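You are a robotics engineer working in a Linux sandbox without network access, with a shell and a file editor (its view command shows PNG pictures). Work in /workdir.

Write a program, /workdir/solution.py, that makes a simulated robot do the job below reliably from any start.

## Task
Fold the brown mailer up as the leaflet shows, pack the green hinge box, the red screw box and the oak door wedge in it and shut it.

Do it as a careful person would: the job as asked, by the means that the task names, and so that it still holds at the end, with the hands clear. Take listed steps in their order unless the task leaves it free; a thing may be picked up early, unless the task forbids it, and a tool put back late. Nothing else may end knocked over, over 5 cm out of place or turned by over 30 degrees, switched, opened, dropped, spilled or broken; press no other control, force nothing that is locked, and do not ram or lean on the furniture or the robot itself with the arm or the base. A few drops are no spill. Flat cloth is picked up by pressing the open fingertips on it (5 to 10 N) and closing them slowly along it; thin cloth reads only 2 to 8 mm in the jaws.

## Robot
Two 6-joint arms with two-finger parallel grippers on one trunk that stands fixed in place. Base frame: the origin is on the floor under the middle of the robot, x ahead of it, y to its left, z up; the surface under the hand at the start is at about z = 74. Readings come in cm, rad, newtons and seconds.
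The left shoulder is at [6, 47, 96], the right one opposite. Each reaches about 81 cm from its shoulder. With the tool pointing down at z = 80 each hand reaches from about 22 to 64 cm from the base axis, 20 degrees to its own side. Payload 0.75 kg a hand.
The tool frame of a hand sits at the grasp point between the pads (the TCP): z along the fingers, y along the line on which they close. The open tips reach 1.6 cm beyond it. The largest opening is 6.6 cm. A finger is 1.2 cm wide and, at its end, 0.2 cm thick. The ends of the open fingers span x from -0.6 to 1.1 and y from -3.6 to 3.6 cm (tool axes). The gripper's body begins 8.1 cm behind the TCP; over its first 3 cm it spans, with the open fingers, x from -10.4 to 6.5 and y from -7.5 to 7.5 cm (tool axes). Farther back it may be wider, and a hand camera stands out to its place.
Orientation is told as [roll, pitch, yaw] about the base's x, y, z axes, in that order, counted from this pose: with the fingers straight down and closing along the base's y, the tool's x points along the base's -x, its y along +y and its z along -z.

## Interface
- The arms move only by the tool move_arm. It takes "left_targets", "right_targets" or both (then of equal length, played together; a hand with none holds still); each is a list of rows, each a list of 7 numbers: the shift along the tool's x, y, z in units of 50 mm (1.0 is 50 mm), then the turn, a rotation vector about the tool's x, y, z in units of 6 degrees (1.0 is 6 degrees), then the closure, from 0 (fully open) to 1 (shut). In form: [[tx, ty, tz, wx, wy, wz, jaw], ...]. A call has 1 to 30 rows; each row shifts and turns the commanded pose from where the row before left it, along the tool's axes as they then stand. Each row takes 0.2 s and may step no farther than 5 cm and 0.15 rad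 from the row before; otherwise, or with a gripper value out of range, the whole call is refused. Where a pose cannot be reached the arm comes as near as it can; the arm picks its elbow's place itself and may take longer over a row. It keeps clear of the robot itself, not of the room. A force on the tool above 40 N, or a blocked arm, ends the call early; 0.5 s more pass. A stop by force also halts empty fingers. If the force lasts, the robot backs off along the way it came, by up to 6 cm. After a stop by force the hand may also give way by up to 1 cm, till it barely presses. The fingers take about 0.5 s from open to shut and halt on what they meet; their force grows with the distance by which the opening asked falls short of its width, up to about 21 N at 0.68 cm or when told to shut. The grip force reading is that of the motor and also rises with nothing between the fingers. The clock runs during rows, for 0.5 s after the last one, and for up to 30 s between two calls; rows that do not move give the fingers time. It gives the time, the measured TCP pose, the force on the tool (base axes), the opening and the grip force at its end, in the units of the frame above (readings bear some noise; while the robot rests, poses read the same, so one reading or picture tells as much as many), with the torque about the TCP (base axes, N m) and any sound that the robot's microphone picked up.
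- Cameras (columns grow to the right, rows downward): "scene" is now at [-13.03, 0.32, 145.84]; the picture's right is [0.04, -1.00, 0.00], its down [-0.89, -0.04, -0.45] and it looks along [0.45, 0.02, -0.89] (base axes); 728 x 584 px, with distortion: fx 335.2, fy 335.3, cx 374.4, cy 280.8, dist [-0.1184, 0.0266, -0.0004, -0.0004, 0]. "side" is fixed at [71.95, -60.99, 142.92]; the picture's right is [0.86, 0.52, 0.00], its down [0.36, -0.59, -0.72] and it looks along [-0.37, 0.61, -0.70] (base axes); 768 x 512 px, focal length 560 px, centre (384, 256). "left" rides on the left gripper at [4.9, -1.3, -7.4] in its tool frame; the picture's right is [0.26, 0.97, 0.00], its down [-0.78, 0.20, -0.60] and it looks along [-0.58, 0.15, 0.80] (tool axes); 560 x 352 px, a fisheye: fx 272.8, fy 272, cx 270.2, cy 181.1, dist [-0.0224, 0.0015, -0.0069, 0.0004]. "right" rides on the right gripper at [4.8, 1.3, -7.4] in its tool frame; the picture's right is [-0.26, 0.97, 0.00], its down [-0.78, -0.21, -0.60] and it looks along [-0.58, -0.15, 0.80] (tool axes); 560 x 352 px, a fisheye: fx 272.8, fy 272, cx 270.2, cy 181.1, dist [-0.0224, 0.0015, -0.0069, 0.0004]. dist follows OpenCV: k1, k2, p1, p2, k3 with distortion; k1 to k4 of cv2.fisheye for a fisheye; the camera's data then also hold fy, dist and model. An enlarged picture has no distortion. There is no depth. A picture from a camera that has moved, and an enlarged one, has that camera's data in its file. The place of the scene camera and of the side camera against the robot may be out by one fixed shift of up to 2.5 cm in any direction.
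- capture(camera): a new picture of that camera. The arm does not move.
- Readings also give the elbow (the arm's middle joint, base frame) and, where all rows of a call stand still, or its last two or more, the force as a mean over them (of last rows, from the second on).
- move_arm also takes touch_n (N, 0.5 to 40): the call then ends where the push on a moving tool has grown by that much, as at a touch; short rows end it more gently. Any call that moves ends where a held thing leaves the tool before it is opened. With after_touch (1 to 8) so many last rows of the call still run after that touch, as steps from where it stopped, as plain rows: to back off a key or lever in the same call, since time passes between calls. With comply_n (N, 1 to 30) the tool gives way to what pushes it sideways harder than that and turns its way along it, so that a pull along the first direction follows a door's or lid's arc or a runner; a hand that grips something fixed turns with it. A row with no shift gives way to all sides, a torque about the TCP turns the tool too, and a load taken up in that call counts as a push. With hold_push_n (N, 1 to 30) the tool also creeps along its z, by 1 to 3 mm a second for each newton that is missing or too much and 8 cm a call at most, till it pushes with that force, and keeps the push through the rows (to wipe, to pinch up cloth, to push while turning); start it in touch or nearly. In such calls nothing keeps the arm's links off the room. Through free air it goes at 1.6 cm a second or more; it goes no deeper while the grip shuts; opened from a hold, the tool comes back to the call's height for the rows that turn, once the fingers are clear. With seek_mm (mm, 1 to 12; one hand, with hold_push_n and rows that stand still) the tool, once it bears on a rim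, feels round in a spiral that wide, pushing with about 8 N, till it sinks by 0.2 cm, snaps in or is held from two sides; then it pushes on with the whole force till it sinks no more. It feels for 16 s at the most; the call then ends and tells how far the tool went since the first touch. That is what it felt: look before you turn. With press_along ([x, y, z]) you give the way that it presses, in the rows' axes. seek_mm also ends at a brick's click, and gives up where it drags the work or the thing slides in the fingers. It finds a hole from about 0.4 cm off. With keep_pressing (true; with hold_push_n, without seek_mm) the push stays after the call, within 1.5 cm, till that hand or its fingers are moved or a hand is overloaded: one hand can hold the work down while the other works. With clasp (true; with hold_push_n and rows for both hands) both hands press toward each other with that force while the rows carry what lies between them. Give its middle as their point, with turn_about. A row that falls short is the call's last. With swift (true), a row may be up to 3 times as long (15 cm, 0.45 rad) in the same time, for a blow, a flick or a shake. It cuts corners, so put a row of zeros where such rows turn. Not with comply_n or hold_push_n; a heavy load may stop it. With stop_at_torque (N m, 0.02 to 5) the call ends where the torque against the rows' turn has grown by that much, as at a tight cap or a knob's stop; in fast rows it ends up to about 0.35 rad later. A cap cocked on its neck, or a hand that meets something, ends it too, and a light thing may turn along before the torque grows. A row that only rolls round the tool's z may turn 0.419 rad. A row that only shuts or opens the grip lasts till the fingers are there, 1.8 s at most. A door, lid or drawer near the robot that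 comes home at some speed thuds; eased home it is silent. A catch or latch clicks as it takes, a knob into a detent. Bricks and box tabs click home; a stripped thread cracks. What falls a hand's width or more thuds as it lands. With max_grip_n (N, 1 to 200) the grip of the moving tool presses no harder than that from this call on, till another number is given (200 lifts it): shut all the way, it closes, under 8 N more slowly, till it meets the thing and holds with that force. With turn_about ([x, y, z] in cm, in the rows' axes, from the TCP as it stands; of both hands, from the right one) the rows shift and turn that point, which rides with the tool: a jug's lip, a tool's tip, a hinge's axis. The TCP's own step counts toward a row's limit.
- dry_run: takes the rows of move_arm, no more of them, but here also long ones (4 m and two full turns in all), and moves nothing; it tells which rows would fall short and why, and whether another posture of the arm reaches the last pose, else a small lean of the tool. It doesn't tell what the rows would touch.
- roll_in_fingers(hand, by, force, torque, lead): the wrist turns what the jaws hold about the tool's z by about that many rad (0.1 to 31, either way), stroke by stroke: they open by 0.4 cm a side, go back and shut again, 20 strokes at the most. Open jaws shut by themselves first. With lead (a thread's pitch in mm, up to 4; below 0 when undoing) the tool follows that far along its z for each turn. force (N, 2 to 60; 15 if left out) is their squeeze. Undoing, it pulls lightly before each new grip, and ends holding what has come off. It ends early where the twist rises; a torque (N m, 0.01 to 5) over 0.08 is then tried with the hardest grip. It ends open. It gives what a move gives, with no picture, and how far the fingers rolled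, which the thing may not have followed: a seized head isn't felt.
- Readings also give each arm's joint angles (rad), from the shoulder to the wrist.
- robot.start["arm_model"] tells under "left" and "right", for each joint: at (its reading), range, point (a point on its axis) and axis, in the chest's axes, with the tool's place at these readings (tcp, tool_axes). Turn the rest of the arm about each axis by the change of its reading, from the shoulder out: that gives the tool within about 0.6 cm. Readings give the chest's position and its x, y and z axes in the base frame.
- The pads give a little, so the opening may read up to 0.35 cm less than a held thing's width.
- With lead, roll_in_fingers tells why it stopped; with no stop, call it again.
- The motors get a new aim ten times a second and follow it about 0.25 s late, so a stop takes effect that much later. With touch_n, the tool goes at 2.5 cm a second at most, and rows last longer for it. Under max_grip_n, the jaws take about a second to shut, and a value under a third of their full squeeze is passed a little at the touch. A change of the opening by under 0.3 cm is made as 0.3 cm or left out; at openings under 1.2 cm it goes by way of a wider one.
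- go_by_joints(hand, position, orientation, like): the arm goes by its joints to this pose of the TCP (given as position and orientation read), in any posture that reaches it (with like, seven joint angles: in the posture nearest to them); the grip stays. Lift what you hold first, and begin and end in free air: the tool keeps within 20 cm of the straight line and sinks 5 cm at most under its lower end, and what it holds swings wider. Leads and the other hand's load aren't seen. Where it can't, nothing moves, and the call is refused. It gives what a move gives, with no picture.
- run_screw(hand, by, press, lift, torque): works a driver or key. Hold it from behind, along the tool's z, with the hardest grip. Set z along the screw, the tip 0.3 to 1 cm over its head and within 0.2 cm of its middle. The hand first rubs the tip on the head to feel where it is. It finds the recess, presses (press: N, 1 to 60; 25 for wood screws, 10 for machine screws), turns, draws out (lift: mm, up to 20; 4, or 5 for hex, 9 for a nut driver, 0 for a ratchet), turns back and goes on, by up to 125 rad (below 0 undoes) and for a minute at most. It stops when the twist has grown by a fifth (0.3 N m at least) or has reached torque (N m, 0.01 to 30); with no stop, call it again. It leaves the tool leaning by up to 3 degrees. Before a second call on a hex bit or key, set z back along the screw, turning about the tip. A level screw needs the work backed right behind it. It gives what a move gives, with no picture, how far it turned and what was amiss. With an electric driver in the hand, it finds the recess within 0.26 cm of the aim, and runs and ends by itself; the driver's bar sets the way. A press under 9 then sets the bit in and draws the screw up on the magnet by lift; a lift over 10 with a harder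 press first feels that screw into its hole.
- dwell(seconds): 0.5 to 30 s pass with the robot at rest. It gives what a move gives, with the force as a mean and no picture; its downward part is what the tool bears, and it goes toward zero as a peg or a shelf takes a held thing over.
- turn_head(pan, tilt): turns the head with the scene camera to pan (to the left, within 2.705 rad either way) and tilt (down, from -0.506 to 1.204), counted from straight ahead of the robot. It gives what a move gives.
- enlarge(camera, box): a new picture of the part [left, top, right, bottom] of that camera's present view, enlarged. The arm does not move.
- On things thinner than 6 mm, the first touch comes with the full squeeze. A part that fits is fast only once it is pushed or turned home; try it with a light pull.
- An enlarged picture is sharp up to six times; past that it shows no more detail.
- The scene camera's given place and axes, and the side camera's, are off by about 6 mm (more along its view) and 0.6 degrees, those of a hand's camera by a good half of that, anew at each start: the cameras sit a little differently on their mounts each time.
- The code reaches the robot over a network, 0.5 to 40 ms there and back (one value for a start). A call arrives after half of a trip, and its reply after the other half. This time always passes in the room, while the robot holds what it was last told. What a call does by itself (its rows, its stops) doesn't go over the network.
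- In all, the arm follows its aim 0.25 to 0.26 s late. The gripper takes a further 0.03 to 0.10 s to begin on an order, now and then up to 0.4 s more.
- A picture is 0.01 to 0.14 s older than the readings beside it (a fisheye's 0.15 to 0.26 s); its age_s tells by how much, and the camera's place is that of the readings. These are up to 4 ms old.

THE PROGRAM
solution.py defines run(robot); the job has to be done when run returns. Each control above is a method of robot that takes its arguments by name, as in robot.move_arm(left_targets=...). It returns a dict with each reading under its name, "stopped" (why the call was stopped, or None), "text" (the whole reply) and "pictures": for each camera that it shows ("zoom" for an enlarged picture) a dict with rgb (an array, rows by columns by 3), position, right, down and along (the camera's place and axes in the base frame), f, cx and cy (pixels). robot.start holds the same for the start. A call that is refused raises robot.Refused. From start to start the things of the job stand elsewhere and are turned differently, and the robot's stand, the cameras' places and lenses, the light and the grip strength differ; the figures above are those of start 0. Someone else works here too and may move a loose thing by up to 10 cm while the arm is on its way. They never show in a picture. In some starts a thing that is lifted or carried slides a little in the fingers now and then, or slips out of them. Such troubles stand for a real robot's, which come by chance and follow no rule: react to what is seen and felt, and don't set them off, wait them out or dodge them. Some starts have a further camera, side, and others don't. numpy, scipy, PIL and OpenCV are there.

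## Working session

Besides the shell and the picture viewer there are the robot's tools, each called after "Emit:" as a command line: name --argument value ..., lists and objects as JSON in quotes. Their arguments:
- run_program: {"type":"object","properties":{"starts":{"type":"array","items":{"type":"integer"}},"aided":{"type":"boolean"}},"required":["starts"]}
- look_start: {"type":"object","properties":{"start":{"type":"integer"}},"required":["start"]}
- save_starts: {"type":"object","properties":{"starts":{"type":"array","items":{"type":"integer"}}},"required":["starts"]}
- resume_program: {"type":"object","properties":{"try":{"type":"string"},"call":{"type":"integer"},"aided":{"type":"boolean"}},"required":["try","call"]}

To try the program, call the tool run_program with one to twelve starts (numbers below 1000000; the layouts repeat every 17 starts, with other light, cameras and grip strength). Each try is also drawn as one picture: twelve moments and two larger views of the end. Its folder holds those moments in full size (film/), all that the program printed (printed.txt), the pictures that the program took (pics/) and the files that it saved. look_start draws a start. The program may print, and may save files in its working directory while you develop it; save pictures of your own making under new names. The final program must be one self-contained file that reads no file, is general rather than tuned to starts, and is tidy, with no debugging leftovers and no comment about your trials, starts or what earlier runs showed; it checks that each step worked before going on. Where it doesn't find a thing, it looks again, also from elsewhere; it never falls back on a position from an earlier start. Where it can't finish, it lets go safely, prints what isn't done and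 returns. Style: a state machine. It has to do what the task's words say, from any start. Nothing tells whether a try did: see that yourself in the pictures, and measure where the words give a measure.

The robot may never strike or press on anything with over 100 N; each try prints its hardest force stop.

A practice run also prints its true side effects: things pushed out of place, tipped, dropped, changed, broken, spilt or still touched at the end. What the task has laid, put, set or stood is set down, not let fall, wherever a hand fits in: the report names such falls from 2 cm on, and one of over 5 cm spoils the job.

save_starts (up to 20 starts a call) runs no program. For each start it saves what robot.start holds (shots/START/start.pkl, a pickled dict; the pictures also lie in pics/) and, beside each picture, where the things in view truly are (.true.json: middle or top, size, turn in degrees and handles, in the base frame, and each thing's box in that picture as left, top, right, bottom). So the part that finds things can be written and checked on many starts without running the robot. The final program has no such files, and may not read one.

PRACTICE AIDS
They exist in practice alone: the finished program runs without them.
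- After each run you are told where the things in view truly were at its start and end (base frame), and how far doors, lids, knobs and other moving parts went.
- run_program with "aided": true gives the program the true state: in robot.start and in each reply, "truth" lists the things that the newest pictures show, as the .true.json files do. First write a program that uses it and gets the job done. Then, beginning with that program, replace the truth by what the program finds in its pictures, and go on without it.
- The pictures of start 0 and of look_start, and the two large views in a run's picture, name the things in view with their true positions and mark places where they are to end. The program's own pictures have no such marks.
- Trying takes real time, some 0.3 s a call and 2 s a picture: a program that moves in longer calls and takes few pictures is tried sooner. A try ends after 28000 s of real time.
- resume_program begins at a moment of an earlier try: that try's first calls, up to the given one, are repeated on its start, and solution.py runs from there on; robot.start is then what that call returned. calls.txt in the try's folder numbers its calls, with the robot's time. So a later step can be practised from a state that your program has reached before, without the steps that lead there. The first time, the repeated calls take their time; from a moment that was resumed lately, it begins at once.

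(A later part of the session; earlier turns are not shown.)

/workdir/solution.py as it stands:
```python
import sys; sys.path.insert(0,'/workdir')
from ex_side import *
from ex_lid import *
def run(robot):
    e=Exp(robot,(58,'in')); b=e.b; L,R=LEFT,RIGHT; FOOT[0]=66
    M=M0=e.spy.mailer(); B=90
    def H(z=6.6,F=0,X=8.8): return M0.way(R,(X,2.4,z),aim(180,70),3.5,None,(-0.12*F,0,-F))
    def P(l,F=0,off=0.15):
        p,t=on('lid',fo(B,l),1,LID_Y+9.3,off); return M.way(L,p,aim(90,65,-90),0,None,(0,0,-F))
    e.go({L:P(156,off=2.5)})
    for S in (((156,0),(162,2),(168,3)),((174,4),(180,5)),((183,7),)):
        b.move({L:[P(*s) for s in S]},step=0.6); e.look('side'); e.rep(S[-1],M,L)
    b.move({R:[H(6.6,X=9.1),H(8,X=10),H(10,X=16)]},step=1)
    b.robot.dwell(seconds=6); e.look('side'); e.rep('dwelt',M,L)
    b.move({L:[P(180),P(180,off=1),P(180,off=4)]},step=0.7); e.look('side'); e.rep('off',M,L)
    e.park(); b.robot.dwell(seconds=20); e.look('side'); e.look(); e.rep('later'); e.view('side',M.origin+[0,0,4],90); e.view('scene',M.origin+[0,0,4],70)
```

```bash
cd /workdir; cat ex_ear.py ex_side.py ex_lid.py; for r in 020 023 030 032 034; do echo "=== $r"; cat runs/${r}_start6/solution.py; done
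```

```text
from harness import *
EAS={1:aim(180,33),-1:aim(184,38)}
def earway(M,h,s,phi,wall,outer,r=3.3,hh=1.5,F=0):
    w=vec(0,s*cos(wall),sin(wall)); n=vec(0,-s*sin(wall),cos(wall)); X=vec(1,0,0)
    d=cos(phi)*X+sin(phi)*n; t=-sin(phi)*X+cos(phi)*n
    tip=vec(EAR_X,s*FLOOR_Y,0.15)+hh*w+r*d-0.25*t; tip[2]=1.6
    g=np.clip(outer-s*tip[1],0,6.5)
    return M.way(h,tip,EAS[s],g,(0,-s,0),push=F*t*[1,1,0])
def ear_ways(M,h,s,wall):
    f=(0,-s,0); EA=EAS[s]
    pre=[M.way(h,(16.5,s*8.4,2.0),EA,0.9,f),M.way(h,(12.6,s*8.4,1.6),EA,0.9,f)]
    T=table([(0,wall,9.3,0),(45,wall,9.3,1),(100,wall,9.2,2),(125,wall+4,7.4,1.5),(150,88,5.85,0)],10)
    go=[earway(M,h,s,t,w,o,F=F) for t,w,o,F in T]
    back=[M.way(h,(x,s*5.85,1.6),EA,g,(0,s,0)) for x,g in ((6.5,2.6),(7.2,3.3),(9,3.5),(12,3.5),(16.5,3.5))]
    return pre,go,back
if __name__=='__main__':
    from srch import score
    for s,nm in ((-1,'front'),(1,'back')):
        for k,phi,wall in ((0,0,79),(1,0,79),(6,45,79),(12,100,79),(15,130,83),(17,150,88)):
            M=Mailer(38,0,-90,{'front wall':84,'back wall':79,'lid':-10,nm+' wall':wall,f'right {nm} ear':phi})
            a,b,c=ear_ways(M,RIGHT,s,79); print(nm,phi,score(M,{RIGHT:(a+b)[k],LEFT:M.way(LEFT,(2,-1.2,0.3),aim(180,74),2.5)})[1])
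from harness import *
OUT=(1,0,0)
def dirx(a): return vec(cos(a),0,sin(a))
def strip(beta,delta,a,off=0.2):
    p=vec(FLOOR_X,0,0.15)+6.31*dirx(beta)+0.68*dirx(beta+delta/2)
    return p+a*dirx(beta+delta)-off*dirx(beta+delta+90)
def SA(p,lean=0): return aim(180,p,90)@about_y(lean)
def both(f): return {h:f(h) for h in HANDS}
def curl(e,M,F=8,top=55):
    b=e.b; A=SA(78); r=6.0; H=16.4
    e.go(both(lambda h:M.way(h,(23.7,0,3),A,6.5,OUT))); M=e.look()
    z=e.land(M,both(lambda h:((23.7,0,0),A,6.5,OUT)))
    def ways(ts,fs,down=0): return {h:[M.way(h,(H+r*cos(t),0,z[h]+r*sin(t)),A,6.5,OUT,-vec(cos(t),0,sin(t))*f-[0,0,down]) for t,f in zip(ts,fs)] for h in HANDS}
    b.move(ways([0],[F/2],2),step=0.4); b.move(ways([0],[F]),step=0.4)
    ts=np.r_[3,np.arange(7,top+1,6)]
    b.move(ways(ts,[F]*len(ts)),step=0.7); e.look(); e.rep(ts[-1],M,RIGHT,OUT)
    b.robot.dwell(seconds=2); e.look(); e.rep(ts[-1],M,RIGHT,OUT)
    w=ways([top-10,top-20,top-30],[F*.6,F*.3,0])
    b.move({h:w[h]+[M.way(h,(25,0,3),A,6.5,OUT)] for h in HANDS},step=1); M=e.look(); e.rep('off')
    return M
LOW=(1,0,-1); UP=(-1,0,1)
RAISE=table([(0,14,4.8,0),(12,20,4.0,1),(30,28,3.2,1.5),(60,42,3,2),(90,55,3,3)],6)
def raise_ways(M,h,finger=LOW,T=RAISE,lean=-8):
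    return [M.way(h,strip(be,de,a),SA(35,lean*min(1,be/60)),6.5,finger,F*dirx(be+de+90)) for be,de,a,F in T]
def roll_ways(M,h,lean=-8,be=90):
    out=[]
    for de,F,less in table([(55,3,0),(90,6,0.1),(135,8,0.3),(170,8,0.4),(180,5,0.5)],6):
        U=strip(be,de,3,0.15); Lo=vec(FLOOR_X+0.15,0,3.45); d=U-Lo; p=np.degrees(np.arctan2(-d[0],d[2])); A=SA(p,lean)
        out.append(M.way(h,(U+Lo)/2,A,np.linalg.norm(d)-less,None,F*SA(p)[:,2]))
    return out
if __name__=='__main__':
    from srch import score
    f={'front wall':84,'back wall':82,'lid':-10}|{f'{h} {n} ear':88 for h in HANDS for n in('front','back')}
    M=Mailer(40,0,-90,f)
    for lean in (-8,-4):
      print(lean,SA(90,lean)[:,2])
      for k in (0,8,15): print(score(M,both(lambda h:raise_ways(M,h,lean=lean)[k]))[1])
      for k in (0,6,12,17,21): print(score(M,both(lambda h:roll_ways(M,h,lean)[k]),ignore=('ear',))[1])
def curl1(e,h,F=7,top=61,pitch=74,Y=-0.7,dwell=3):
    b=e.b; o=OTHER[h]; A=SA(pitch); r=6.0; H=16.4; M=e.spy.mailer()
    HA=aim(180,74); ht=(2,-1.7,0.3); g=1.8
    e.go({h:M.way(h,(23.7,Y,3),A,6.5,OUT),o:M.way(o,(2,-1.7,9),HA,g)}); M=M0=e.look()
    z=e.land(M,{h:((23.7,Y,0),A,6.5,OUT),o:(ht,HA,g,None)})
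    def hold(f): return M0.way(o,(*ht[:2],z[o]),HA,g,push=(-0.4*f,0,-16))
    b.move({o:[hold(0)]}); M=e.look()
    def ways(ts,fs,down=0): return {o:[hold(f*cos(t)) for t,f in zip(ts,fs)],h:[M.way(h,(H+r*cos(t),Y,z[h]+r*sin(t)),A,6.5,OUT,-dirx(t)*f+dirx(t+90)*t/30-[0,0,down]) for t,f in zip(ts,fs)]}
    b.move(ways([0,0],[F/2,F],3),step=0.4); e.rep('edge',M,h,OUT)
    ts=np.r_[3,np.arange(7,top+1,6)]
    b.move(ways(ts,[F]*len(ts)),step=0.7); e.look(); e.rep(ts[-1],M,h,OUT)
    b.robot.dwell(seconds=dwell); e.look(); e.rep(ts[-1],M,h,OUT)
    w=ways([top-10,top-20,top-30],[F*.6,F*.3,0])
    b.move({h:w[h]+[M.way(h,(25,Y,3),A,6.5,OUT)],o:w[o]},step=1)
    b.move({o:[M0.way(o,(*ht[:2],z[o]),HA,g),M0.way(o,(2,-1.7,9),HA,g)]}); M=e.look(); e.rep('off')
    return M
HA=aim(180,74); HT=(2,-1.7,0.3); HG=1.8
def stroke(e,h,M,z0,hold,F=7,top=49,pitch=74,Y=-0.7,dwell=3):
    b=e.b; o=OTHER[h]; A=SA(pitch); r=5.75; H=16.4
    def way(t,fx,fz): return M.way(h,(H+r*cos(t),Y,z0+r*sin(t)),A,6.5,OUT,(-fx,0,fz))
    seat=[(5,-2),(6,0),(6,0),(6,0),(4,-4),(4,-5),(F,-3)]
    b.move({h:[way(0,*s) for s in seat],o:[hold(s[0]) for s in seat]},step=0.4); e.rep('edge',M,h,OUT)
    ts=np.r_[1.5,4,np.arange(7,top+1,6)]
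    b.move({h:[way(t,F,-F*sin(t)/cos(t)*0.8+min(t/15,1.5)) for t in ts]},step=0.7)
    b.robot.dwell(seconds=dwell); e.look(); e.rep(ts[-1],M,h,OUT)
    b.move({h:[way(top-10,F*.6,0),way(top-20,F*.3,0),way(top-30,0,0),M.way(h,(24.5,Y,2.5),A,6.5,OUT)],o:[hold(0)]},step=1)
UPT=table([(0,18,4.8,0),(5,35,4,1),(15,45,3.3,1.5),(35,50,3,2),(70,55,3,2.5)],5)
def side_up(e,h):
    b=e.b; o=OTHER[h]; M=e.spy.mailer(); Y=-0.7; A=SA(74)
    e.go({h:M.way(h,(23.5,Y,3),A,6.5,OUT),o:M.way(o,(2,-1.7,9),HA,HG)}); M=M0=e.look()
    z=e.land(M,{h:((23.3,Y,0),A,6.5,OUT),o:(HT,HA,HG,None)})
    def hold(f): return M0.way(o,(*HT[:2],z[o]),HA,HG,push=(-0.4*f,0,-16))
    b.move({o:[hold(0)]}); M=e.look()
    stroke(e,h,M,z[h],hold); M=e.look(); e.rep('off')
    if M.folds[h+' wall top']+M.folds[h+' inner wall']<8: raise Trouble('flat')
    A=SA(48); b.move({h:[M.way(h,(24,0,1.2),A,6.5,LOW),M.way(h,(23,0,z[h]+0.25),A,6.5,LOW),M.way(h,(21.6,0,z[h]+0.25),A,6.5,LOW)]},step=1); e.rep('under',M,h,LOW)
    W=[M.way(h,strip(be,de,a),SA(np.interp(be,[35,70],[48,35])),np.interp(be,[35,70],[6.5,4.5]),LOW,F*dirx(be+de+90)) for be,de,a,F in UPT]
    for k in range(0,len(W),4):
        b.move({h:W[k:k+4]},step=0.8); e.look(); e.rep(UPT[k:k+4][-1,:2],M,h,LOW)
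    b.robot.dwell(seconds=6); e.view('scene',M.origin+[0,0,5],130)
    b.move({h:W[:3:-2]+[M.way(h,(22,0,4),A,6.5,LOW),M.way(h,(26,0,5),A,6.5,LOW)]},step=1.2)
    b.move({o:[M0.way(o,(*HT[:2],z[o]),HA,HG),M0.way(o,(2,-1.7,9),HA,HG)]}); M=e.look(); e.rep('off')
ROLL=table([ # step, beta, delta, a, free, fx, fz, less
 (0,34,15,1.5,3,0,0,0),(4,60,22,1.5,3,2,-0.5,0),(8,88,40,1.5,2,4,-3,0),(11,88,65,1.4,1.2,2,-6,0),(14,86,95,1.4,0.8,0,-8,0),(18,86,130,1.5,0.4,0,-9,0.1),(21,87,155,1.8,0,0,-9,0.3),(24,90,180,2.6,0,0,-9,0.4)],1)
def roll2(M,h,lean=-8):
    out=[]
    for k,be,de,a,free,fx,fz,less in ROLL:
        U=strip(be,de,a,0.15); Lo=vec(FLOOR_X,0,0.15)+(6.31-a)*dirx(be)-(0.15+free)*dirx(be+90); d=U-Lo; p=np.degrees(np.arctan2(-d[0],d[2]))
        p=max(p,35); g=np.linalg.norm(d)
        out.append(M.way(h,U+less/2*vec(sin(p),0,-cos(p)),SA(p,lean*min(1,k/8)),g-less,UP,(-fx,0,fz)))
    return out
ROLL3=table([ # step, beta, delta, a, free, fx, fz, less
 (0,34,15,3,3,0,0,0),(4,60,22,3,3,1.5,0.5,0),(8,86,40,3,1.5,2.5,-1.5,0),(11,88,70,2.8,0.4,2,-4,0),(14,88,100,2.8,0,0,-6,0),(18,88,135,3,0,0,-8,0.1),(22,89,165,3.4,0,0,-8,0.2),(24,90,180,3.8,0,0,-8,0.1)],1)
def roll3(M,h,lean=-8,T=ROLL3):
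    out=[]
    for k,be,de,a,free,fx,fz,less in T:
        U=strip(be,de,a,0.15); Lo=vec(FLOOR_X,0,0.15)+(6.31-a)*dirx(be)-(0.15+free)*dirx(be+90); d=U-Lo; p=np.degrees(np.arctan2(-d[0],d[2]))
        p=max(p,35); g=min(6.5,np.linalg.norm(d))
        out.append(M.way(h,U+less/2*vec(sin(p),0,-cos(p)),SA(p,lean*min(1,k/8)),g-less,UP,(-fx,0,fz)))
    return out
ROLL4=table([ # step, beta, delta, a, pitch, lean, free, fx, fz
 (0,34,15,3,35,0,3,0,0),(4,60,22,3,35,0,3,1.5,0.5),(8,86,40,3,35,0,1.5,2.5,-1.5),(11,88,70,2.8,50,0,0.4,2,-4),(14,88,95,2.7,70,-3,0,0,-6),(17,88,115,2.8,81,-18,0,0,-7),(20,88,135,3,84,-24,-0.1,0,-8),(24,89,165,3.5,88,-25,-0.2,0,-8),(26,90,180,4.2,90,-25,-0.1,0,-8)],1)
def roll4(M,h,T=ROLL4):
    out=[]
    for k,be,de,a,p,lean,free,fx,fz in T:
        U=strip(be,de,a,0.15); g=np.clip((FLOOR_X+0.15+free-U[0])/sin(p),0,6.5) if k>=8 else 6.5
        out.append(M.way(h,U,SA(p,lean),g,UP,(-fx,0,fz)))
    return out
from harness import *
def on(panel,folds,X,Y,off=0):
    t,s=Mailer(0,0,0,folds).frames()[panel]; return t@vec(X,Y,0.15-off)+s-[0,0,74],t
def fo(B,lam,w=0,tk=0): return {'back wall':B,'lid':lam-B,'right lid wing':w,'left lid wing':w,'tuck flap':tk}
RA=aim(180,72)
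def ridge(M,h,z=6.6,X=9.55,F=0,g=4,Y=0): return M.way(h,(X,Y,z),RA,g,None,(-0.15*F,0,-F))
def tuck_pinch(M,h,B,lam,phi,g=0,back=0,ga=10,roll=-90,X=6.3,s=3.1):
    p,t=on('tuck flap',fo(B,lam,0,phi),X,TUCK_Y+s); A=t@aim(180+ga,0,roll); return M.way(h,p-back*A[:,2],A,g)
def wing_pinch(M,h,B,lam,phi,g=0,back=0,ga=70,out=0,F=0):
    p,t=on('right lid wing',fo(B,lam,phi),WING_X+2.8,LID_Y+6.8,out); A=t@aim(180+ga,0,90); return M.way(h,p-back*A[:,2],A,g,None,(0,0,-F))
def tuck_push(M,h,B,lam,phi,off=0.15,F=0,A=aim(115,42),X=-1,s=3.0):
    p,t=on('tuck flap',fo(B,lam,0,phi),X,TUCK_Y+s,off); return M.way(h,p,A,0,None,F*t[:,2])
BOX={'front wall':89}|{f'{h} {n}':90 for h in HANDS for n in('front ear','back ear','outer wall','wall top','inner wall')}
def trace(h,items,others=None,skip=(),foot=62,lim=1.3):
    from srch import ARMS
    arm=ARMS[h]; q=None; Q=[]; worst={}
    for M,w in items:
        q=arm.posture(w) if q is None else arm.solve(w,q,60)
        if q is None: return 'fail %d'%len(Q)
        Q.append(q); qs={h:q}; gs={h:w.gap}
        if others: o=others(M); qs[OTHER[h]]=ARMS[OTHER[h]].posture(o); gs[OTHER[h]]=o.gap
        if any(v is None for v in qs.values()): return 'other fails'
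        for k,v in clear(ARMS,qs,gs,M,foot).items():
            if not any(s in f'{k[0]}/{k[1]}' for s in skip): worst[k]=min(worst.get(k,9),v)
    Q=np.array(Q); return ' '.join(f'q{j}[{Q[:,j].min():.1f},{Q[:,j].max():.1f}]' for j in (2,3,4,5))+' '+report(worst,lim)
def vgrip(M,h,B,lam,phi,pitch,s=3.2,more=0,F=0,X=0,roll=90,up=0):
    Lo,t=on('tuck flap',fo(B,lam,0,phi),X,TUCK_Y+s,0.15); C,tl=on('lid',fo(B,lam),X,TUCK_Y,0.15)
    d=vec(0,sin(pitch),cos(pitch)); g=(C-Lo)@tl[:,2]/(d@tl[:,2]); A=aim(90,pitch,roll)
    return M.way(h,Lo+g*d-up*A[:,2],A,min(6.5,g+more),(0,1,0),F*t[:,2])
def backer(M,h,back=0,z=3.5,lean=20,pitch=78,F=0,X=2.5):
    return M.way(h,(X,6.4+back,z),about_y(lean)@aim(-90,pitch,180),6.5,None,(0,-F,0))
def backer2(M,h,back=0,z=4.5,az=208,pitch=35,F=0,X=0):
    return M.way(h,(X,6.25+back,z),aim(az,pitch,90),0,None,(0,-F,0))
def wing_pinch(M,h,B,lam,phi,g=0,back=0,ga=78,out=0,F=0,v=7.2):
    p,t=on('right lid wing',fo(B,lam,phi),WING_X+2.8,LID_Y+v,out); A=t@aim(180+ga,0,90); return M.way(h,p-back*A[:,2],A,g,None,(0,0,-F))
def vgrip2(M,h,B,lam,phi,pitch,more=0,F=0,s=3.3,X=0,off=0.15,az=90,down=0):
    Lo,t=on('tuck flap',fo(B,lam,0,phi),X,TUCK_Y+s,off); C,tl=on('lid',fo(B,lam),X,TUCK_Y,0.15)
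    A=aim(az,pitch,-90); d=A[:,1]*np.sign(A[2,1]); g=(C-Lo)@tl[:,2]/(d@tl[:,2])
    return M.way(h,Lo,A,np.clip(g+more,0,6.5),(0,0,-1),F*t[:,2]+down*tl[:,2])
=== 020
import sys; sys.path.insert(0,'/workdir')
from harness import *
def run(robot):
    e=Exp(robot,(19,'dragged')); b=e.b; L,R=LEFT,RIGHT; M=e.spy.mailer()
    H=aim(150,65); out=(1,0,0); Y=18.3; r=5.17; A=aim(180,78,90); F=13
    b.swing({R:[M.way(R,(1,18,6),H,4)],L:[M.way(L,(15,Y,6),A,6.5,out)]})
    z=e.land(M,{R:((1,18,0.3),H,4,None),L:((14.7,Y,0),A,6.5,out)}); z0=z[L]; M0=M
    def hold(F): return M0.way(R,(1,18,z[R]),H,4,push=(-F*0.5,0,-18))
    b.move({R:[hold(0)]}); M=e.spy.mailer()
    b.move({R:[hold(F/2),hold(F)],L:[M.way(L,(13.6,Y,z0),A,6.5,out,(-F/2,0,-2)),M.way(L,(13.6,Y,z0),A,6.5,out,(-F,0,0))]},step=0.4); e.rep('edge',M,L,out)
    for ts in ((3,7,12,18,24,30),(36,42,48,54,60)):
        Fs=[np.interp(t,[20,60],[F,6]) for t in ts]
        b.move({R:[hold(f*cos(t)) for t,f in zip(ts,Fs)],L:[M.way(L,(WING_X+r*cos(t),Y,z0+r*sin(t)),A,6.5,out,vec(-cos(t),0,-sin(t))*f) for t,f in zip(ts,Fs)]},step=0.7); e.rep(ts[-1],M,L,out)
    b.move({R:[hold(0)],L:[M.way(L,(11.5,Y,5),A,6.5,out),M.way(L,(14.5,Y,8),A,6.5,out)]},step=1); e.rep('off',M,L,out); e.ck('wing')
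    A=aim(180,40,-90); Y=15.7
    b.swing({L:[M.way(L,(19,Y,7),A,5,out)]}); M=e.spy.mailer()
    b.move({L:[M.way(L,(15,Y,0.7),A,5,out),M.way(L,(13,Y,0.6),A,5,out)]},step=1.5)
    b.move({L:[M.way(L,(10.6,Y,0.8),A,5,out)]},step=0.7); e.rep('under',M,L,out)
    b.move({L:[M.way(L,(10.5,Y,1.5),A,0,out)]},step=0.15); b.grip(L,0); e.rep('pinch',M,L)
    b.picture(L); e.ck('pinch')
    H=aim(180,70)
    b.move({R:[M0.way(R,(1,18,5),aim(150,65),4)]}); b.swing({R:[M.way(R,(6,-2.5,5),H,4)]}); e.hold(M,R,(6,-2.5,0.3),H,4,18); e.look(); e.rep('held',M,L); e.ck('held')
    def at(th):
        w=np.interp(th,[0,110],[40,5]); t,s=Mailer(0,0,0,{'back wall':th,'right lid wing':w}).frames()['right lid wing']
        return M.way(L,t@vec(11.0,Y,0.15)+s-[0,0,74],t@aim(180+np.interp(th,[0,140],[0,25]),0,-90),0)
    for a,c in ((0,30),(30,60),(60,90),(90,105)):
        b.move({L:[at(t) for t in np.arange(a+5,c+1,5)]},step=1.2,turn_step=0.12); e.rep(c,M,L)
    e.view('side',M.origin+[0,0,5],130)
    b.move({L:[at(t) for t in np.arange(100,54,-5)]},step=1.2,turn_step=0.12); e.rep('back',M,L); e.ck('half')
=== 023
import sys; sys.path.insert(0,'/workdir')
from harness import *
def run(robot):
    e=Exp(robot,(20,'pinch')); b=e.b; L,R=LEFT,RIGHT; M=e.spy.mailer(); out=(1,0,0); Y=15.7
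    H=aim(90,66)
    b.move({R:[M.way(R,(1,18,5),aim(150,65),4)]}); b.swing({R:[M.way(R,(-1,-3.8,5),H,4)]}); e.hold(M,R,(-1,-3.8,0.3),H,4,16); M=e.look(); e.rep('held',M,L)
    def at(th,F=0):
        w=np.interp(th,[0,110],[40,5]); t,s=Mailer(0,0,0,{'back wall':th,'right lid wing':w}).frames()['right lid wing']
        return M.way(L,t@vec(10.8,Y,0.15)+s-[0,0,74],t@aim(180+np.interp(th,[0,140],[0,25]),0,-90),0,push=about_x(th)@vec(0,0,F))
    for a,c in ((0,40),(40,80),(80,100),(100,110)):
        b.move({L:[at(t,1+t/50) for t in np.arange(a+5,c+1,5)]},step=1.2,turn_step=0.12); e.rep(c,M,L)
    e.view('side',M.origin+[0,0,5],130)
    b.move({L:[at(t) for t in np.arange(105,49,-5)]},step=1.5,turn_step=0.14); e.rep('back',M,L)
    w=at(50)._replace(gap=5); b.grip(L,5); b.move({L:[w._replace(p=w.p-7*w.R[:,2])],R:[M.way(R,(-1,-3.8,6),H,4)]})
    M=e.look(); e.rep('free'); e.ck('lifted')
    e.drag(M,Mailer(38,0,-90),tip=(9,0,0.3)); M=e.look(); e.rep('dragged'); e.ck('back1')
    H=aim(90,47)
    def push(th,X,r,az,p,F=0): return M.way(L,about_x(th)@vec(X,r,-0.45)+[0,FLOOR_Y,0.15],aim(180+az,p),push=about_x(th)@vec(0,0,F))
    b.move({L:[M.way(L,(19,3,8),aim(180,80))]})
    b.swing({L:[push(36,17,11,5,6)],R:[M.way(R,(-1,-4.3,5),H,4)]}); e.hold(M,R,(-1,-4.3,0.3),H,4,16); M=e.look()
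    b.move({L:[push(38,6,11,8,6)]}); e.rep('in',M,L)
    T=table([(45,6,11,10,6,0),(65,6,9,18,12,1.5),(90,6,6.2,22,22,4),(110,6,5.2,22,30,5.5),(125,6,5,22,33,7),(145,6,5,22,36,9)])
    for k in range(0,len(T),3):
        b.move({L:[push(*t) for t in T[k:k+3]]},step=1.0,turn_step=0.12); e.look('side'); e.rep(T[k:k+3][-1,0],M,L)
    e.view('side',M.origin+[0,0,5],130)
    b.move({L:[push(*t[:5]) for t in T[:8:-1]]+[push(65,6,6.5,22,22),push(65,17,7,22,22)]},step=1.5); e.rep('back',M,L)
    b.move({R:[M.way(R,(-1,-6,6),H,4)]}); e.park(); e.look(); e.rep('done'); e.ck('back2')
=== 030
import sys; sys.path.insert(0,'/workdir')
from harness import *
def run(robot):
    e=Exp(robot,(23,'back1')); b=e.b; L,R=LEFT,RIGHT; M=e.spy.mailer()
    H=aim(90,45)
    def push(th,X,r,az,p,F=0): return M.way(L,about_x(th)@vec(X,r,-0.45)+[0,FLOOR_Y,0.15],aim(180+az,p),push=about_x(th)@vec(0,0,F))
    b.move({L:[M.way(L,(19,3,8),aim(180,80))]})
    b.swing({L:[push(30,17,11,5,8)],R:[M.way(R,(-1,-4.3,5),H,4)]}); z=e.land(M,{R:((-1,-4.5,0.3),H,4,None)})[R]; M0=M
    b.move({R:[M0.way(R,(-1,-4.5,z),H,4,push=(0,0,-12))]}); M=e.look()
    b.move({L:[push(33,6,11,8,8)]})
    T=table([(45,6,11,10,6,0),(65,6,9,18,12,1.5),(90,6,6.2,22,22,4),(110,6,5.4,22,30,5),(125,6,5.4,22,33,7),(150,6,5.4,22,38,11)])
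    b.move({L:[push(*t) for t in T]},step=1.0,turn_step=0.12); e.rep('top',M,L); b.robot.dwell(seconds=8); e.look('side'); e.rep('dwelt',M,L)
    b.move({L:[push(*t[:5]) for t in T[:10:-1]]+[push(70,6,6,22,25),push(70,17,7,22,25)]},step=1.5); e.rep('off')
    b.move({R:[M0.way(R,(-1,-4.5,z),H,4,push=(0,0,-7)),M0.way(R,(-1,-0.5,z),H,4,push=(0,0,-7))]},step=1); e.rep('drag')
    b.move({R:[M0.way(R,(-1,-1,z),H,4),M0.way(R,(-1,-1.5,5),H,4),M0.way(R,(5,-4,8),H,4)]}); M=e.look(); e.rep('lift'); e.ck('back2')
    out=(0,-1,0); H=aim(180,44); ht=(8.9,1.5,0.3); F=8; X=-4; r=6.25
    def way(X,u,z,lean=8,g=6.5,push=(0,0,0)): return M.way(L,(X,-FLOOR_Y-u,z),about_y(lean)@aim(90,78,-90),g,out,push)
    b.swing({R:[M.way(R,(14,0,10),H,2),M.way(R,(8.9,1.5,3),H,2)],L:[way(14,4,9),way(X,7.4,5)]})
    z=e.land(M,{R:(ht,H,2,None),L:((X,-13,0),about_y(8)@aim(90,78,-90),6.5,out)}); z0=z[L]; M0=M
    def hold(F): return M0.way(R,(*ht[:2],z[R]),H,2,push=(0,-F*0.3,-16))
    b.move({R:[hold(0)]}); M=e.look()
    b.move({R:[hold(F/2),hold(F)],L:[way(X,r,z0,push=(0,F/2,-2)),way(X,r,z0,push=(0,F,0))]},step=0.4); e.rep('edge',M,L,out)
    ts=np.arange(6,73,6); Fs=[np.interp(t,[30,70],[F,5]) for t in ts]
    b.move({R:[hold(f*cos(t)) for t,f in zip(ts,Fs)],L:[way(X,r*cos(t),z0+r*sin(t),push=vec(0,cos(t),-sin(t))*f) for t,f in zip(ts,Fs)]},step=0.7); e.rep(ts[-1],M,L,out)
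    b.robot.dwell(seconds=4)
    b.move({R:[hold(0)],L:[way(X,5,4.5),way(-3,7.2,3,12),way(-2.5,7.2,1,15)]},step=1); e.look('side'); e.rep('seat',M,L,out)
    T=table([(25,5.3,1,6.5,0),(45,3.8,2.7,6.5,2),(73,1.25,4.2,6.5,3.5),(90,0.1,4.7,3,4),(110,-1.5,4.5,2.5,5),(125,-2.6,4.0,2.5,7),(150,-4.1,2.6,2.5,10)])
    for k in range(0,len(T),5):
        b.move({L:[way(-2,u,z,18,g,vec(0,sin(t),cos(t))*f) for t,u,z,g,f in T[k:k+5]]},step=0.8); e.rep(T[k:k+5][-1,0],M,L,out)
    b.robot.dwell(seconds=8); e.view('side',M.origin+[0,0,5],130); e.rep('dwelt',M,L,out)
    b.move({L:[way(-2,u,z,18,3.5) for t,u,z,g,f in T[:9:-1]]+[way(-2,2.2,9,18,3.5)]},step=1.5); e.look('side'); e.rep('off')
    b.move({R:[M0.way(R,(*ht[:2],z[R]),H,2),M0.way(R,(10,1.5,3),H,2),M0.way(R,(16,0,10),H,2)]}); e.park(); e.look(); e.rep('done');  e.view('side',M.origin+[0,0,5],130); e.rep('done'); e.ck('front')
=== 032
import sys; sys.path.insert(0,'/workdir')
from harness import *
def run(robot):
    e=Exp(robot,(30,'back2')); b=e.b; L,R=LEFT,RIGHT; M=e.spy.mailer()
    out=(0,-1,0); H=aim(180,44); ht=(8.9,1.5,0.3); F=8; X=-4; r=6.25
    def way(X,u,z,lean=0,g=6.5,push=(0,0,0)): return M.way(L,(X,-FLOOR_Y-u,z),about_y(lean)@aim(90,78,-90),g,out,push)
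    e.go({R:M.way(R,(8.9,1.5,3),H,2),L:way(X,7.4,3)}); M=e.look(); e.rep('there')
    z=e.land(M,{R:(ht,H,2,None),L:((X,-13,0),aim(90,78,-90),6.5,out)}); z0=z[L]; M0=M
    def hold(F): return M0.way(R,(*ht[:2],z[R]),H,2,push=(0,-F*0.3,-16))
    b.move({R:[hold(0)]}); M=e.look()
    b.move({R:[hold(F/2),hold(F)],L:[way(X,r,z0,push=(0,F/2,-2)),way(X,r,z0,push=(0,F,0))]},step=0.4); e.look('side'); e.rep('edge',M,L,out)
    ts=np.r_[3,np.arange(7,73,6)]; Fs=[np.interp(t,[30,70],[F,5]) for t in ts]
    b.move({R:[hold(f*cos(t)) for t,f in zip(ts,Fs)],L:[way(X,r*cos(t),z0+r*sin(t),push=vec(0,cos(t),-sin(t))*f) for t,f in zip(ts,Fs)]},step=0.7); e.rep(ts[-1],M,L,out)
    b.robot.dwell(seconds=4)
    b.move({R:[hold(0)],L:[way(X,5,4.5),way(-3,7.2,3,12),way(-2.5,7.2,1,15)]},step=1); e.look('side'); e.rep('seat',M,L,out)
    T=table([(25,5.3,1,6.5,0),(45,3.8,2.7,6.5,2),(73,1.25,4.2,6.5,3.5),(90,0.1,4.7,3,4),(110,-1.5,4.5,2.5,5),(125,-2.6,4.0,2.5,7),(150,-4.1,2.6,2.5,10)])
    for k in range(0,len(T),5):
        b.move({L:[way(-2,u,z,18,g,vec(0,sin(t),cos(t))*f) for t,u,z,g,f in T[k:k+5]]},step=0.8); e.rep(T[k:k+5][-1,0],M,L,out)
    b.robot.dwell(seconds=8); e.view('side',M.origin+[0,0,5],130); e.rep('dwelt',M,L,out)
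    b.move({L:[way(-2,u,z,18,3.5) for t,u,z,g,f in T[:9:-1]]+[way(-2,2.2,9,18,3.5)]},step=1.5); e.look('side'); e.rep('off')
    b.move({R:[M0.way(R,(*ht[:2],z[R]),H,2),M0.way(R,(10,1.5,3),H,2)]}); e.park(); e.look(); e.rep('done');  e.view('side',M.origin+[0,0,5],130); e.rep('done'); e.ck('front')
=== 034
import sys; sys.path.insert(0,'/workdir')
from ex_ear import *
def run(robot):
    e=Exp(robot,(32,'front')); b=e.b; L,R=LEFT,RIGHT; M=e.spy.mailer()
    H=aim(180,74); ht=(2,-1.7,0.3); g=1.8
    for h in (R,L):
        o=OTHER[h]
        e.go({o:M.way(o,(2,-1.7,9),H,g),h:ear_ways(M,h,-1,84)[0][0]}); M=e.look()
        z=e.land(M,{o:(ht,H,g,None)}); M0=M
        b.move({o:[M0.way(o,(*ht[:2],z[o]),H,g,push=(0,0,-12))]})
        for s,nm in ((-1,'front'),(1,'back')):
            M=e.look(); e.rep(nm); wall=M.folds[nm+' wall']; f=(0,-s,0)
            pre,go,back=ear_ways(M,h,s,wall)
            b.move({h:pre})
            for k in range(0,len(go),4):
                b.move({h:go[k:k+4]},step=0.8); e.look(); e.rep(k,M,h,f)
            b.robot.dwell(seconds=8); e.view('scene',M.origin+[0,0,5],80); e.rep('dwelt',M,h,f); 
            b.move({h:back},step=0.8); e.look(); e.rep('off')
        b.move({o:[M0.way(o,(*ht[:2],z[o]),H,g),M0.way(o,(2,-1.7,9),H,g)]}); M=e.look(); e.rep('up')
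    e.park(); e.look(); e.rep('done');  e.view('scene',M.origin+[0,0,5],80); e.ck('ears')
```

```bash
cd /workdir; for r in 019 040 045 046 047 049; do echo "=== $r"; cat runs/${r}_start6/solution.py; done; for f in v/s056.py v/s058.py v/s059.py; do echo "=== $f"; cat $f; done
```

```text
=== 019
import sys; sys.path.insert(0,'/workdir')
from harness import *
def run(robot):
    e=Exp(robot); b=e.b; L,R=LEFT,RIGHT
    e.park(); M=e.look(); e.drag(M,Mailer(32,1,-90)); e.park(); M=e.look(); e.rep('after'); e.ck('dragged')
    H=aim(150,65); out=(1,0,0); Y=18.3; r=5.17
    A=aim(180,70,90)
    b.swing({R:[M.way(R,(2,18,6),H,4)],L:[M.way(L,(15,Y,6),A,6.5,out)]})
    zr=e.land(M,{R:((2,18,0.3),H,4,None)})[R]
    def hold(F): return M.way(R,(2,18,zr),H,4,push=(-F*0.5,0,-18))
    b.move({R:[hold(0)]}); M2=e.spy.mailer(); e.rep('held',M,R)
    for p,F in ((70,6),(70,9),(70,12),(70,15),(80,9),(80,12),(55,9),(55,12)):
        A=aim(180,p,90); M2=e.spy.mailer()
        z0=e.land(M2,{L:((14.4,Y,0),A,6.5,out)})[L]
        b.move({R:[hold(F/2),hold(F)],L:[M2.way(L,(13.6,Y,z0),A,6.5,out,(-F/2,0,-2)),M2.way(L,(13.6,Y,z0),A,6.5,out,(-F,0,0))]},step=0.4); e.rep(f'edge {p} {F}',M2,L,out)
        for t0,t1 in ((0,10),(10,19)):
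            b.move({L:[M2.way(L,(WING_X+r*cos(t),Y,z0+r*sin(t)),A,6.5,out,vec(-cos(t),0,-sin(t))*F) for t in np.linspace(t0,t1,4)]},step=0.7); e.rep(f'   {t1}',M2,L,out)
        b.move({R:[hold(0)],L:[M2.way(L,(14.4,Y,2),A,6.5,out)]})
=== 040
import sys; sys.path.insert(0,'/workdir')
from ex_side import *
def run(robot):
    e=Exp(robot,(34,'ears')); b=e.b; L,R=LEFT,RIGHT; M=e.spy.mailer()
    side_up(e,R); side_up(e,L); M=e.look()
    e.go(both(lambda h:M.way(h,(21,0,8),SA(35),5,UP))); M=e.look(); e.view('scene',M.origin+[0,0,5],130); e.rep('done'); e.ck('sides')
    T=table([(38,18,3,0),(60,35,3,2),(90,55,3,3)],6)
    W=both(lambda h:raise_ways(M,h,UP,T))
    for k in range(0,len(T),5):
        b.move({h:W[h][k:k+5] for h in HANDS},step=0.8); e.look(); e.rep(T[k:k+5][-1,:2],M,R,UP)
    e.view('scene',M.origin+[0,0,5],130); e.ck('up')
    W=both(lambda h:roll_ways(M,h))
    for k in range(0,len(W[R]),4):
        b.move({h:W[h][k:k+4] for h in HANDS},step=0.8,turn_step=0.06); e.view('scene',M.origin+[0,0,5],100); e.rep(k,M,R,UP)
=== 045
import sys; sys.path.insert(0,'/workdir')
from ex_side import *
def run(robot):
    e=Exp(robot,(40,'sides')); b=e.b; L,R=LEFT,RIGHT; M=Mailer(40.9,1.1,-95.7); FOOT[0]=66
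    home={h:Way(*b.arms[h].pose(b.arms[h].q),b.arms[h].gap,NO_PUSH) for h in HANDS}
    A=aim(170,40)
    e.go({L:M.way(L,(5,15,18),A,0),R:M.way(R,(2,-1.7,9),HA,HG)}); e.hold(M,R,HT,HA,HG,14)
    b.move({L:[M.way(L,(5,2,17),A,0)]},step=1); b.robot.dwell(seconds=5); e.look('side'); e.rep('pushed')
    b.move({L:[M.way(L,(5,14,18),A,0),M.way(L,(18,14,20),A,0)]},step=0.7); e.look('side'); e.rep('let')
    b.move({R:[M.way(R,HT,HA,HG),M.way(R,(2,-1.7,10),HA,HG)]}); M=e.look()
    e.go(both(lambda h:M.way(h,(21,0,8),SA(35),5,UP))); M=e.look(); e.rep('ready'); e.ck('ready')
    W=both(lambda h:roll3(M,h))
    for a,c in ((0,9),(9,12),(12,15),(15,19),(19,23),(23,25)):
        b.move({h:W[h][a:c] for h in HANDS},step=0.8,turn_step=0.06); e.look(); e.rep(ROLL3[c-1,1:3],M,R,UP)
    b.move({h:[W[h][-1]._replace(gap=0)]*3 for h in HANDS}); e.view('scene',M.origin+[0,0,5],70); e.rep('squeeze',M,R,UP)
    b.robot.dwell(seconds=4); e.rep('dwelt',M,R,UP); e.ck('squeezed')
    b.move({h:[W[h][-1]._replace(gap=3,push=NO_PUSH)]*3 for h in HANDS}); e.view('scene',M.origin+[0,0,5],70); e.rep('open',M,R,UP)
=== 046
import sys; sys.path.insert(0,'/workdir')
from ex_side import *
def run(robot):
    e=Exp(robot,(45,'ready')); b=e.b; L,R=LEFT,RIGHT; M=Mailer(39.7,1.6,-89.2); FOOT[0]=66
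    W=both(lambda h:roll4(M,h)); 
    for a,c in ((0,9),(9,12),(12,15),(15,18),(18,21),(21,25),(25,27)):
        b.move({h:W[h][a:c] for h in HANDS},step=0.8,turn_step=0.06); e.look('side'); e.look(); e.rep(ROLL4[c-1,1:3],M,R,UP)
    e.ck('rolled')
    b.move({h:[W[h][-1]._replace(gap=0.6)]*3 for h in HANDS}); e.view('scene',M.origin+[0,0,5],70); e.rep('squeeze',M,R,UP)
    b.robot.dwell(seconds=2); e.rep('dwelt',M,R,UP); e.ck('squeezed')
    b.move({h:[W[h][-1]._replace(gap=3,push=NO_PUSH)]*3 for h in HANDS}); e.view('scene',M.origin+[0,0,5],70); e.rep('open',M,R,UP)
=== 047
import sys; sys.path.insert(0,'/workdir')
from ex_side import *
def run(robot):
    e=Exp(robot,(46,'rolled')); b=e.b; L,R=LEFT,RIGHT; M=Mailer(39.8,1.5,-89.6); FOOT[0]=66
    A=SA(90,-25)
    def mv(z,g,F=0,n=1,x=9.28): b.move(both(lambda h:[M.way(h,(x,0,z),A,g,None,(0,0,-F))]*n),step=0.5); e.look(); e.rep((z,g,F),M,L)
    mv(2,1.3,0,2); mv(3,1.3); mv(3,0.9,0,2); mv(1,0.9,8); mv(1,0.7,8,2); mv(1,0.0,16,2); mv(1,1.3,0,2); print(e.spy.last['text'][:1500])
    mv(2,3,0,2); mv(9,3)
    M=e.look(); e.view('scene',M.origin+[0,0,5],70); e.ck('off')
    for h in HANDS:
        if M.folds[h+' inner wall']+M.folds[h+' wall top']>170:
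            b.grip(h,0)
            for F in (0,5,10,15):
                b.move({h:[M.way(h,(9.0,0,6.7),A,0,None,(0,0,-F))]},step=0.7); t=e.spy.last['text']; e.look(); e.rep('press %d'%F,M,h)
            print(t)
            b.move({h:[M.way(h,(9.0,0,9),A,0)]}); e.look(); e.rep('pressed')
    e.view('scene',M.origin+[0,0,5],70)
=== 049
import sys; sys.path.insert(0,'/workdir')
from ex_side import *
from ex_lid import *
def run(robot):
    e=Exp(robot,(47,'off')); b=e.b; L,R=LEFT,RIGHT; M=e.spy.mailer(); FOOT[0]=66
    b.move(both(lambda h:[M.way(h,(18,-1,12),SA(80,-25),3)]))
    for h in HANDS:
        A=aim(180,88); w=lambda z,F=0: M.way(h,(8.75,-2.2,z),A,2,None,(0,0,-F))
        e.go({h:w(9)}); M=e.look()
        for F in (0,8,16,20):
            b.move({h:[w(6.65,F)]},step=0.7); e.look(); e.rep('press %d'%F,M,h)
        b.move({h:[w(6.65),w(9),M.way(h,(19,-3,10),A,2)]})
    e.look('side'); M=e.look(); e.rep('pressed'); e.ck('pressed')
    B=M.folds['back wall']; lam0=B+M.folds['lid']; lam=66
    def hold(o):
        M=e.spy.mailer(); e.go({o:M.way(o,(2,-2,9),HA,HG)}); z=e.land(M,{o:((2,-2,0.3),HA,HG,None)})[o]; b.move({o:[M.way(o,(2,-2,z),HA,HG,push=(0,0,-14))]})
        return lambda: b.move({o:[M.way(o,(2,-2,z),HA,HG),M.way(o,(2,-2,9),HA,HG)]})
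    let=hold(R); M=e.look()
    e.go({L:tuck_pinch(M,L,B,lam0,0,6,6)})
    b.move({L:[tuck_pinch(M,L,B,lam0,0,6)]}); b.grip(L,0); e.look('side'); e.rep('pinched',M,L)
    b.move({L:[tuck_pinch(M,L,B,l,0,0) for l in np.linspace(lam0,lam,4)]}); e.look('side'); e.rep('back',M,L)
    for ps in ((10,20,30,40,50,60),(70,80,90),(100,110,115)):
        b.move({L:[tuck_pinch(M,L,B,lam,p) for p in ps]},step=1); e.look('side'); e.rep(ps[-1],M,L)
    b.robot.dwell(seconds=4); e.view('side',M.origin+[0,0,10],130); e.rep('dwelt')
    b.move({L:[tuck_pinch(M,L,B,lam+8,p) for p in (100,85,70,55)]},step=1.5,turn_step=0.14)
    b.move({L:[tuck_pinch(M,L,B,lam+8,55,4)]*2+[tuck_pinch(M,L,B,lam+8,55,4,8)]}); M=e.look('side'); e.rep('tuck'); e.ck('tuck')
    for h in (L,R):
        if h==R: let(); e.go({R:M.way(R,(22,0,14),aim(180,40),0)}); let=hold(L); e.look('side'); M=e.look()
        B=M.folds['back wall']; lam=B+M.folds['lid']
        A=aim(185,35)
        w=wing_push(M,h,B,lam,0,2.5,A=A); e.go({h:w._replace(p=w.p-5*w.R[:,2])}); b.move({h:[w]})
        for ps in ((0,15,30),(45,60,75),(90,105,120)):
            b.move({h:[wing_push(M,h,B,lam+np.interp(p,[0,30,90],[0,10,0]),p,F=min(p/20,3),A=A) for p in ps]},step=0.8); e.look('side'); e.rep(ps[-1],M,h)
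        b.robot.dwell(seconds=3)
        b.move({h:[wing_push(M,h,B,lam,p,A=A) for p in (100,80,60)]+[wing_push(M,h,B,lam,60,4,A=A)]},step=1.5); M=e.look('side'); e.rep('wing')
    let(); M=e.look(); lam=M.folds['back wall']+M.folds['lid']
    e.go(both(lambda h:wing_push(M,h,B,lam,55,2.5))); M=e.look(); e.view('scene',M.origin+[0,0,10],100); e.rep('ready'); e.ck('flaps')
    for T in (((lam,60,0),(lam,80,2),(lam+3,100,4)),((90,100,4),(100,100,4),(110,100,4)),((120,100,4),(130,98,4),(138,98,4),(145,96,4))):
        b.move(both(lambda h:[wing_push(M,h,B,l,p,F=F) for l,p,F in T]),step=0.8); e.look('side'); e.look(); e.rep(T[-1],M,R)
    b.robot.dwell(seconds=3)
    b.move(both(lambda h:[wing_push(M,h,B,145,90,4)]),step=0.8); M=e.look(); e.view('scene',M.origin+[0,0,10],100); e.rep('wings in'); e.ck('wingsin')
=== v/s056.py
import sys; sys.path.insert(0,'/workdir')
from ex_side import *
from ex_lid import *
def run(robot):
    e=Exp(robot,(49,'pressed')); b=e.b; L,R=LEFT,RIGHT; FOOT[0]=66
    e.look('side'); M=e.look(); B=90; lam=M.folds['back wall']+M.folds['lid']
    def W(h,l,p,g=0,back=0,F=0,out=0): return wing_pinch(M,h,B,l,p,g,back,F=F,out=out)
    p0={h:M.folds[h+' lid wing'] for h in HANDS}
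    e.go(both(lambda h:W(h,lam,p0[h],4,5)))
    b.move(both(lambda h:[W(h,lam,p0[h],4)]),step=1.2)
    b.move(both(lambda h:[W(h,lam,p0[h],0)]*3))
    b.move(both(lambda h:[W(h,lam,p) for p in range(20,93,12)]+[W(h,l,92) for l in (98,106,114,122)]),step=1,turn_step=0.08)
    M=Mailer(36.5,-1,-90)
    b.move(both(lambda h:[W(h,122,92)]+[W(h,l,91) for l in (130,138,143,148)]),step=1,turn_step=0.08); e.look('side'); e.rep('down',M,R)
    b.robot.dwell(seconds=5)
    b.move(both(lambda h:[W(h,137,89,0)]),step=1); b.move(both(lambda h:[W(h,137,89,2.2)]*3)); e.look('side'); e.rep('open',M,R)
    b.move(both(lambda h:[W(h,137,89,2.2,4.5),W(h,135,80,2.2,7,out=4)]),step=1.5); e.look('side'); M=e.look(); e.rep('wings in'); e.ck('wingsin')
    if e.spy.truth['brown mailer']['tilt']>3: return
    def H(z=6.6,F=0,X=8.8): return M0.way(R,(X,2.0,z),aim(180,72),3.5,None,(-0.12*F,0,-F))
    M0=M; lam=138
    e.go({R:H(8,X=11.5),L:tuck_pinch(M,L,B,lam,0,6,6,ga=0)}); e.look('side'); M=M0=e.look(); e.rep('pre'); lam=M.folds['back wall']+M.folds['lid']
    b.move({R:[H(7.6),H(6.7),H(6.7,5),H(6.7,14)]},step=0.7); M=e.look(); e.rep('hold',M,R)
    if M.tip(b.arms[R])[2]<6: return
    def T(p,g=0,back=0): return tuck_pinch(M,L,B,lam,p,g,back,ga=0,X=6.4)
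    b.move({L:[T(0,6)]}); b.grip(L,0)
    b.move({L:[T(p) for p in range(12,105,10)]},step=1); b.robot.dwell(seconds=5); e.look('side'); e.rep('rolled',M,L)
    b.move({L:[T(p) for p in (90,75,60,48)]},step=1.5,turn_step=0.14)
    b.grip(L,2.5); b.move({L:[T(48,2.5,4),T(48,2.5,9)]})
    b.move({R:[H(6.6,X=9.1),H(8,X=10),H(9,X=14)]},step=1); e.look('side'); M=e.look(); e.rep('tuck'); e.ck('tuck'); lam=M.folds['back wall']+M.folds['lid']
    def V(l,p,pi,more=0,F=0,up=0): return vgrip(M,L,B,l,p,pi,more=more,F=F,X=-1,roll=-90,up=up,s=3.5)
    def K(back,F=0): return backer2(M,R,back,az=203,pitch=40,X=0.8,F=F)
    e.go({R:K(2.5),L:V(lam,48,88,0.5,up=3)}); b.move({R:[K(0.1)]},step=1); M=e.look(); e.rep('backed',M,R); e.ck('backed')
    for S,f in ((((lam,48,88,0.3,0),(max(lam,138),60,85,0,1)),1),(((139,75,80,0,2),(140,90,75,0,4)),3),(((141,103,70,0,5),(142,116,65,0,6)),4),(((148,116,62,0,6),(153,116,60,0,6)),4),(((158,114,58,0,5),(163,110,55,0,4)),3)):
        b.move({L:[V(*s) for s in S],R:[K(0.1,f)]},step=0.6); e.look('side'); e.view('side',M.origin+[0,0,8],110); e.rep(S[-1],M,L,(0,-1,0))
    e.ck('tuckin')
    b.move({L:[V(163,110,55,2),V(163,110,55,2),V(163,110,55,2,up=5)],R:[K(0.1),K(2.5)]},step=1); e.look('side'); M=e.look(); e.view('side',M.origin+[0,0,7],110); e.rep('in')
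=== v/s058.py
import sys; sys.path.insert(0,'/workdir')
from ex_side import *
from ex_lid import *
def run(robot):
    e=Exp(robot,(56,'wingsin')); b=e.b; L,R=LEFT,RIGHT; FOOT[0]=66
    M=M0=e.spy.mailer(); B=90; lam=128
    def H(z=6.6,F=0,X=8.8): return M0.way(R,(X,2.4,z),aim(180,70),3.5,None,(-0.12*F,0,-F))
    e.go({R:H(8,X=11.5),L:tuck_pinch(M,L,B,lam,0,6,6,ga=0)})
    b.move({R:[H(7.6),H(6.7),H(6.7,5),H(6.7,14)]},step=0.7); M=e.look(); e.rep('hold',M,R)
    if M.tip(b.arms[R])[2]<6: return
    def T(p,g=0,back=0): return tuck_pinch(M,L,B,lam,p,g,back,ga=0,X=6.4)
    b.move({L:[T(0,6)]}); b.grip(L,0)
    b.move({L:[T(p) for p in range(12,105,10)]},step=1); b.robot.dwell(seconds=5)
    b.move({L:[T(p) for p in (90,75,60,48)]},step=1.5,turn_step=0.14)
    b.grip(L,2.5); b.move({L:[T(48,2.5,4),T(48,2.5,9)]}); e.look('side'); M=e.look(); e.rep('tuck')
    def V(l,p,pi,more=0,F=0,down=0,off=0.15): return vgrip2(M,L,B,l,p,pi,more,F,X=1,off=off,down=down)
    e.go({L:V(lam,47,52,2,off=2.2)}); e.ck('tuck'); b.move({L:[V(lam,47,54,2,off=0.5)]},step=1)
    for S in (((130,52,56,2,1),(134,62,57,1.8,2)),((136,74,56,1.5,2.5),(138,85,55,1.2,3)),((140,98,55,0.6,3.5),(141,106,55,0.1,4),(141,114,54,-0.1,4,1)),((146,114,50,-0.1,4,2),(151,114,46,-0.1,4,2)),((155,113,43,-0.1,4,2),(159,112,40,-0.1,4,2))):
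        b.move({L:[V(*s) for s in S]},step=0.6); e.look('side'); e.view('side',M.origin+[0,0,8],110); e.rep(S[-1],M,L,(0,0,-1)); print('   want',on('tuck flap',fo(B,S[-1][0],0,S[-1][1]),1,TUCK_Y+3.3,0.15)[0])
    e.ck('tuckin')
    w=V(159,112,40); b.move({L:[w,w._replace(p=w.p-3*w.R[:,2]),w._replace(p=w.p-6*w.R[:,2])]},step=1); e.look('side'); M=e.look(); e.view('side',M.origin+[0,0,7],110); e.rep('in'); e.ck('in')
=== v/s059.py
import sys; sys.path.insert(0,'/workdir')
from ex_side import *
from ex_lid import *
def run(robot):
    e=Exp(robot,(58,'in')); b=e.b; L,R=LEFT,RIGHT; FOOT[0]=66
    M=M0=e.spy.mailer(); B=90
    def H(z=6.6,F=0,X=8.8): return M0.way(R,(X,2.4,z),aim(180,70),3.5,None,(-0.12*F,0,-F))
    def P(l,F=0,off=0.15):
        p,t=on('lid',fo(B,l),1,LID_Y+9.3,off); return M.way(L,p,aim(90,65,-90),0,None,(0,0,-F))
    e.go({L:P(156,off=2.5)})
    for S in (((156,0),(162,2),(168,3)),((174,4),(180,5)),((183,7),)):
        b.move({L:[P(*s) for s in S]},step=0.6); e.look('side'); e.rep(S[-1],M,L)
    b.move({R:[H(6.6,X=9.1),H(8,X=10),H(10,X=16)]},step=1)
    b.robot.dwell(seconds=6); e.look('side'); e.rep('dwelt',M,L)
    b.move({L:[P(180),P(180,off=1),P(180,off=4)]},step=0.7); e.look('side'); e.rep('off',M,L)
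    e.park(); b.robot.dwell(seconds=20); e.look('side'); e.look(); e.rep('later'); e.view('side',M.origin+[0,0,4],90); e.view('scene',M.origin+[0,0,4],70)
```

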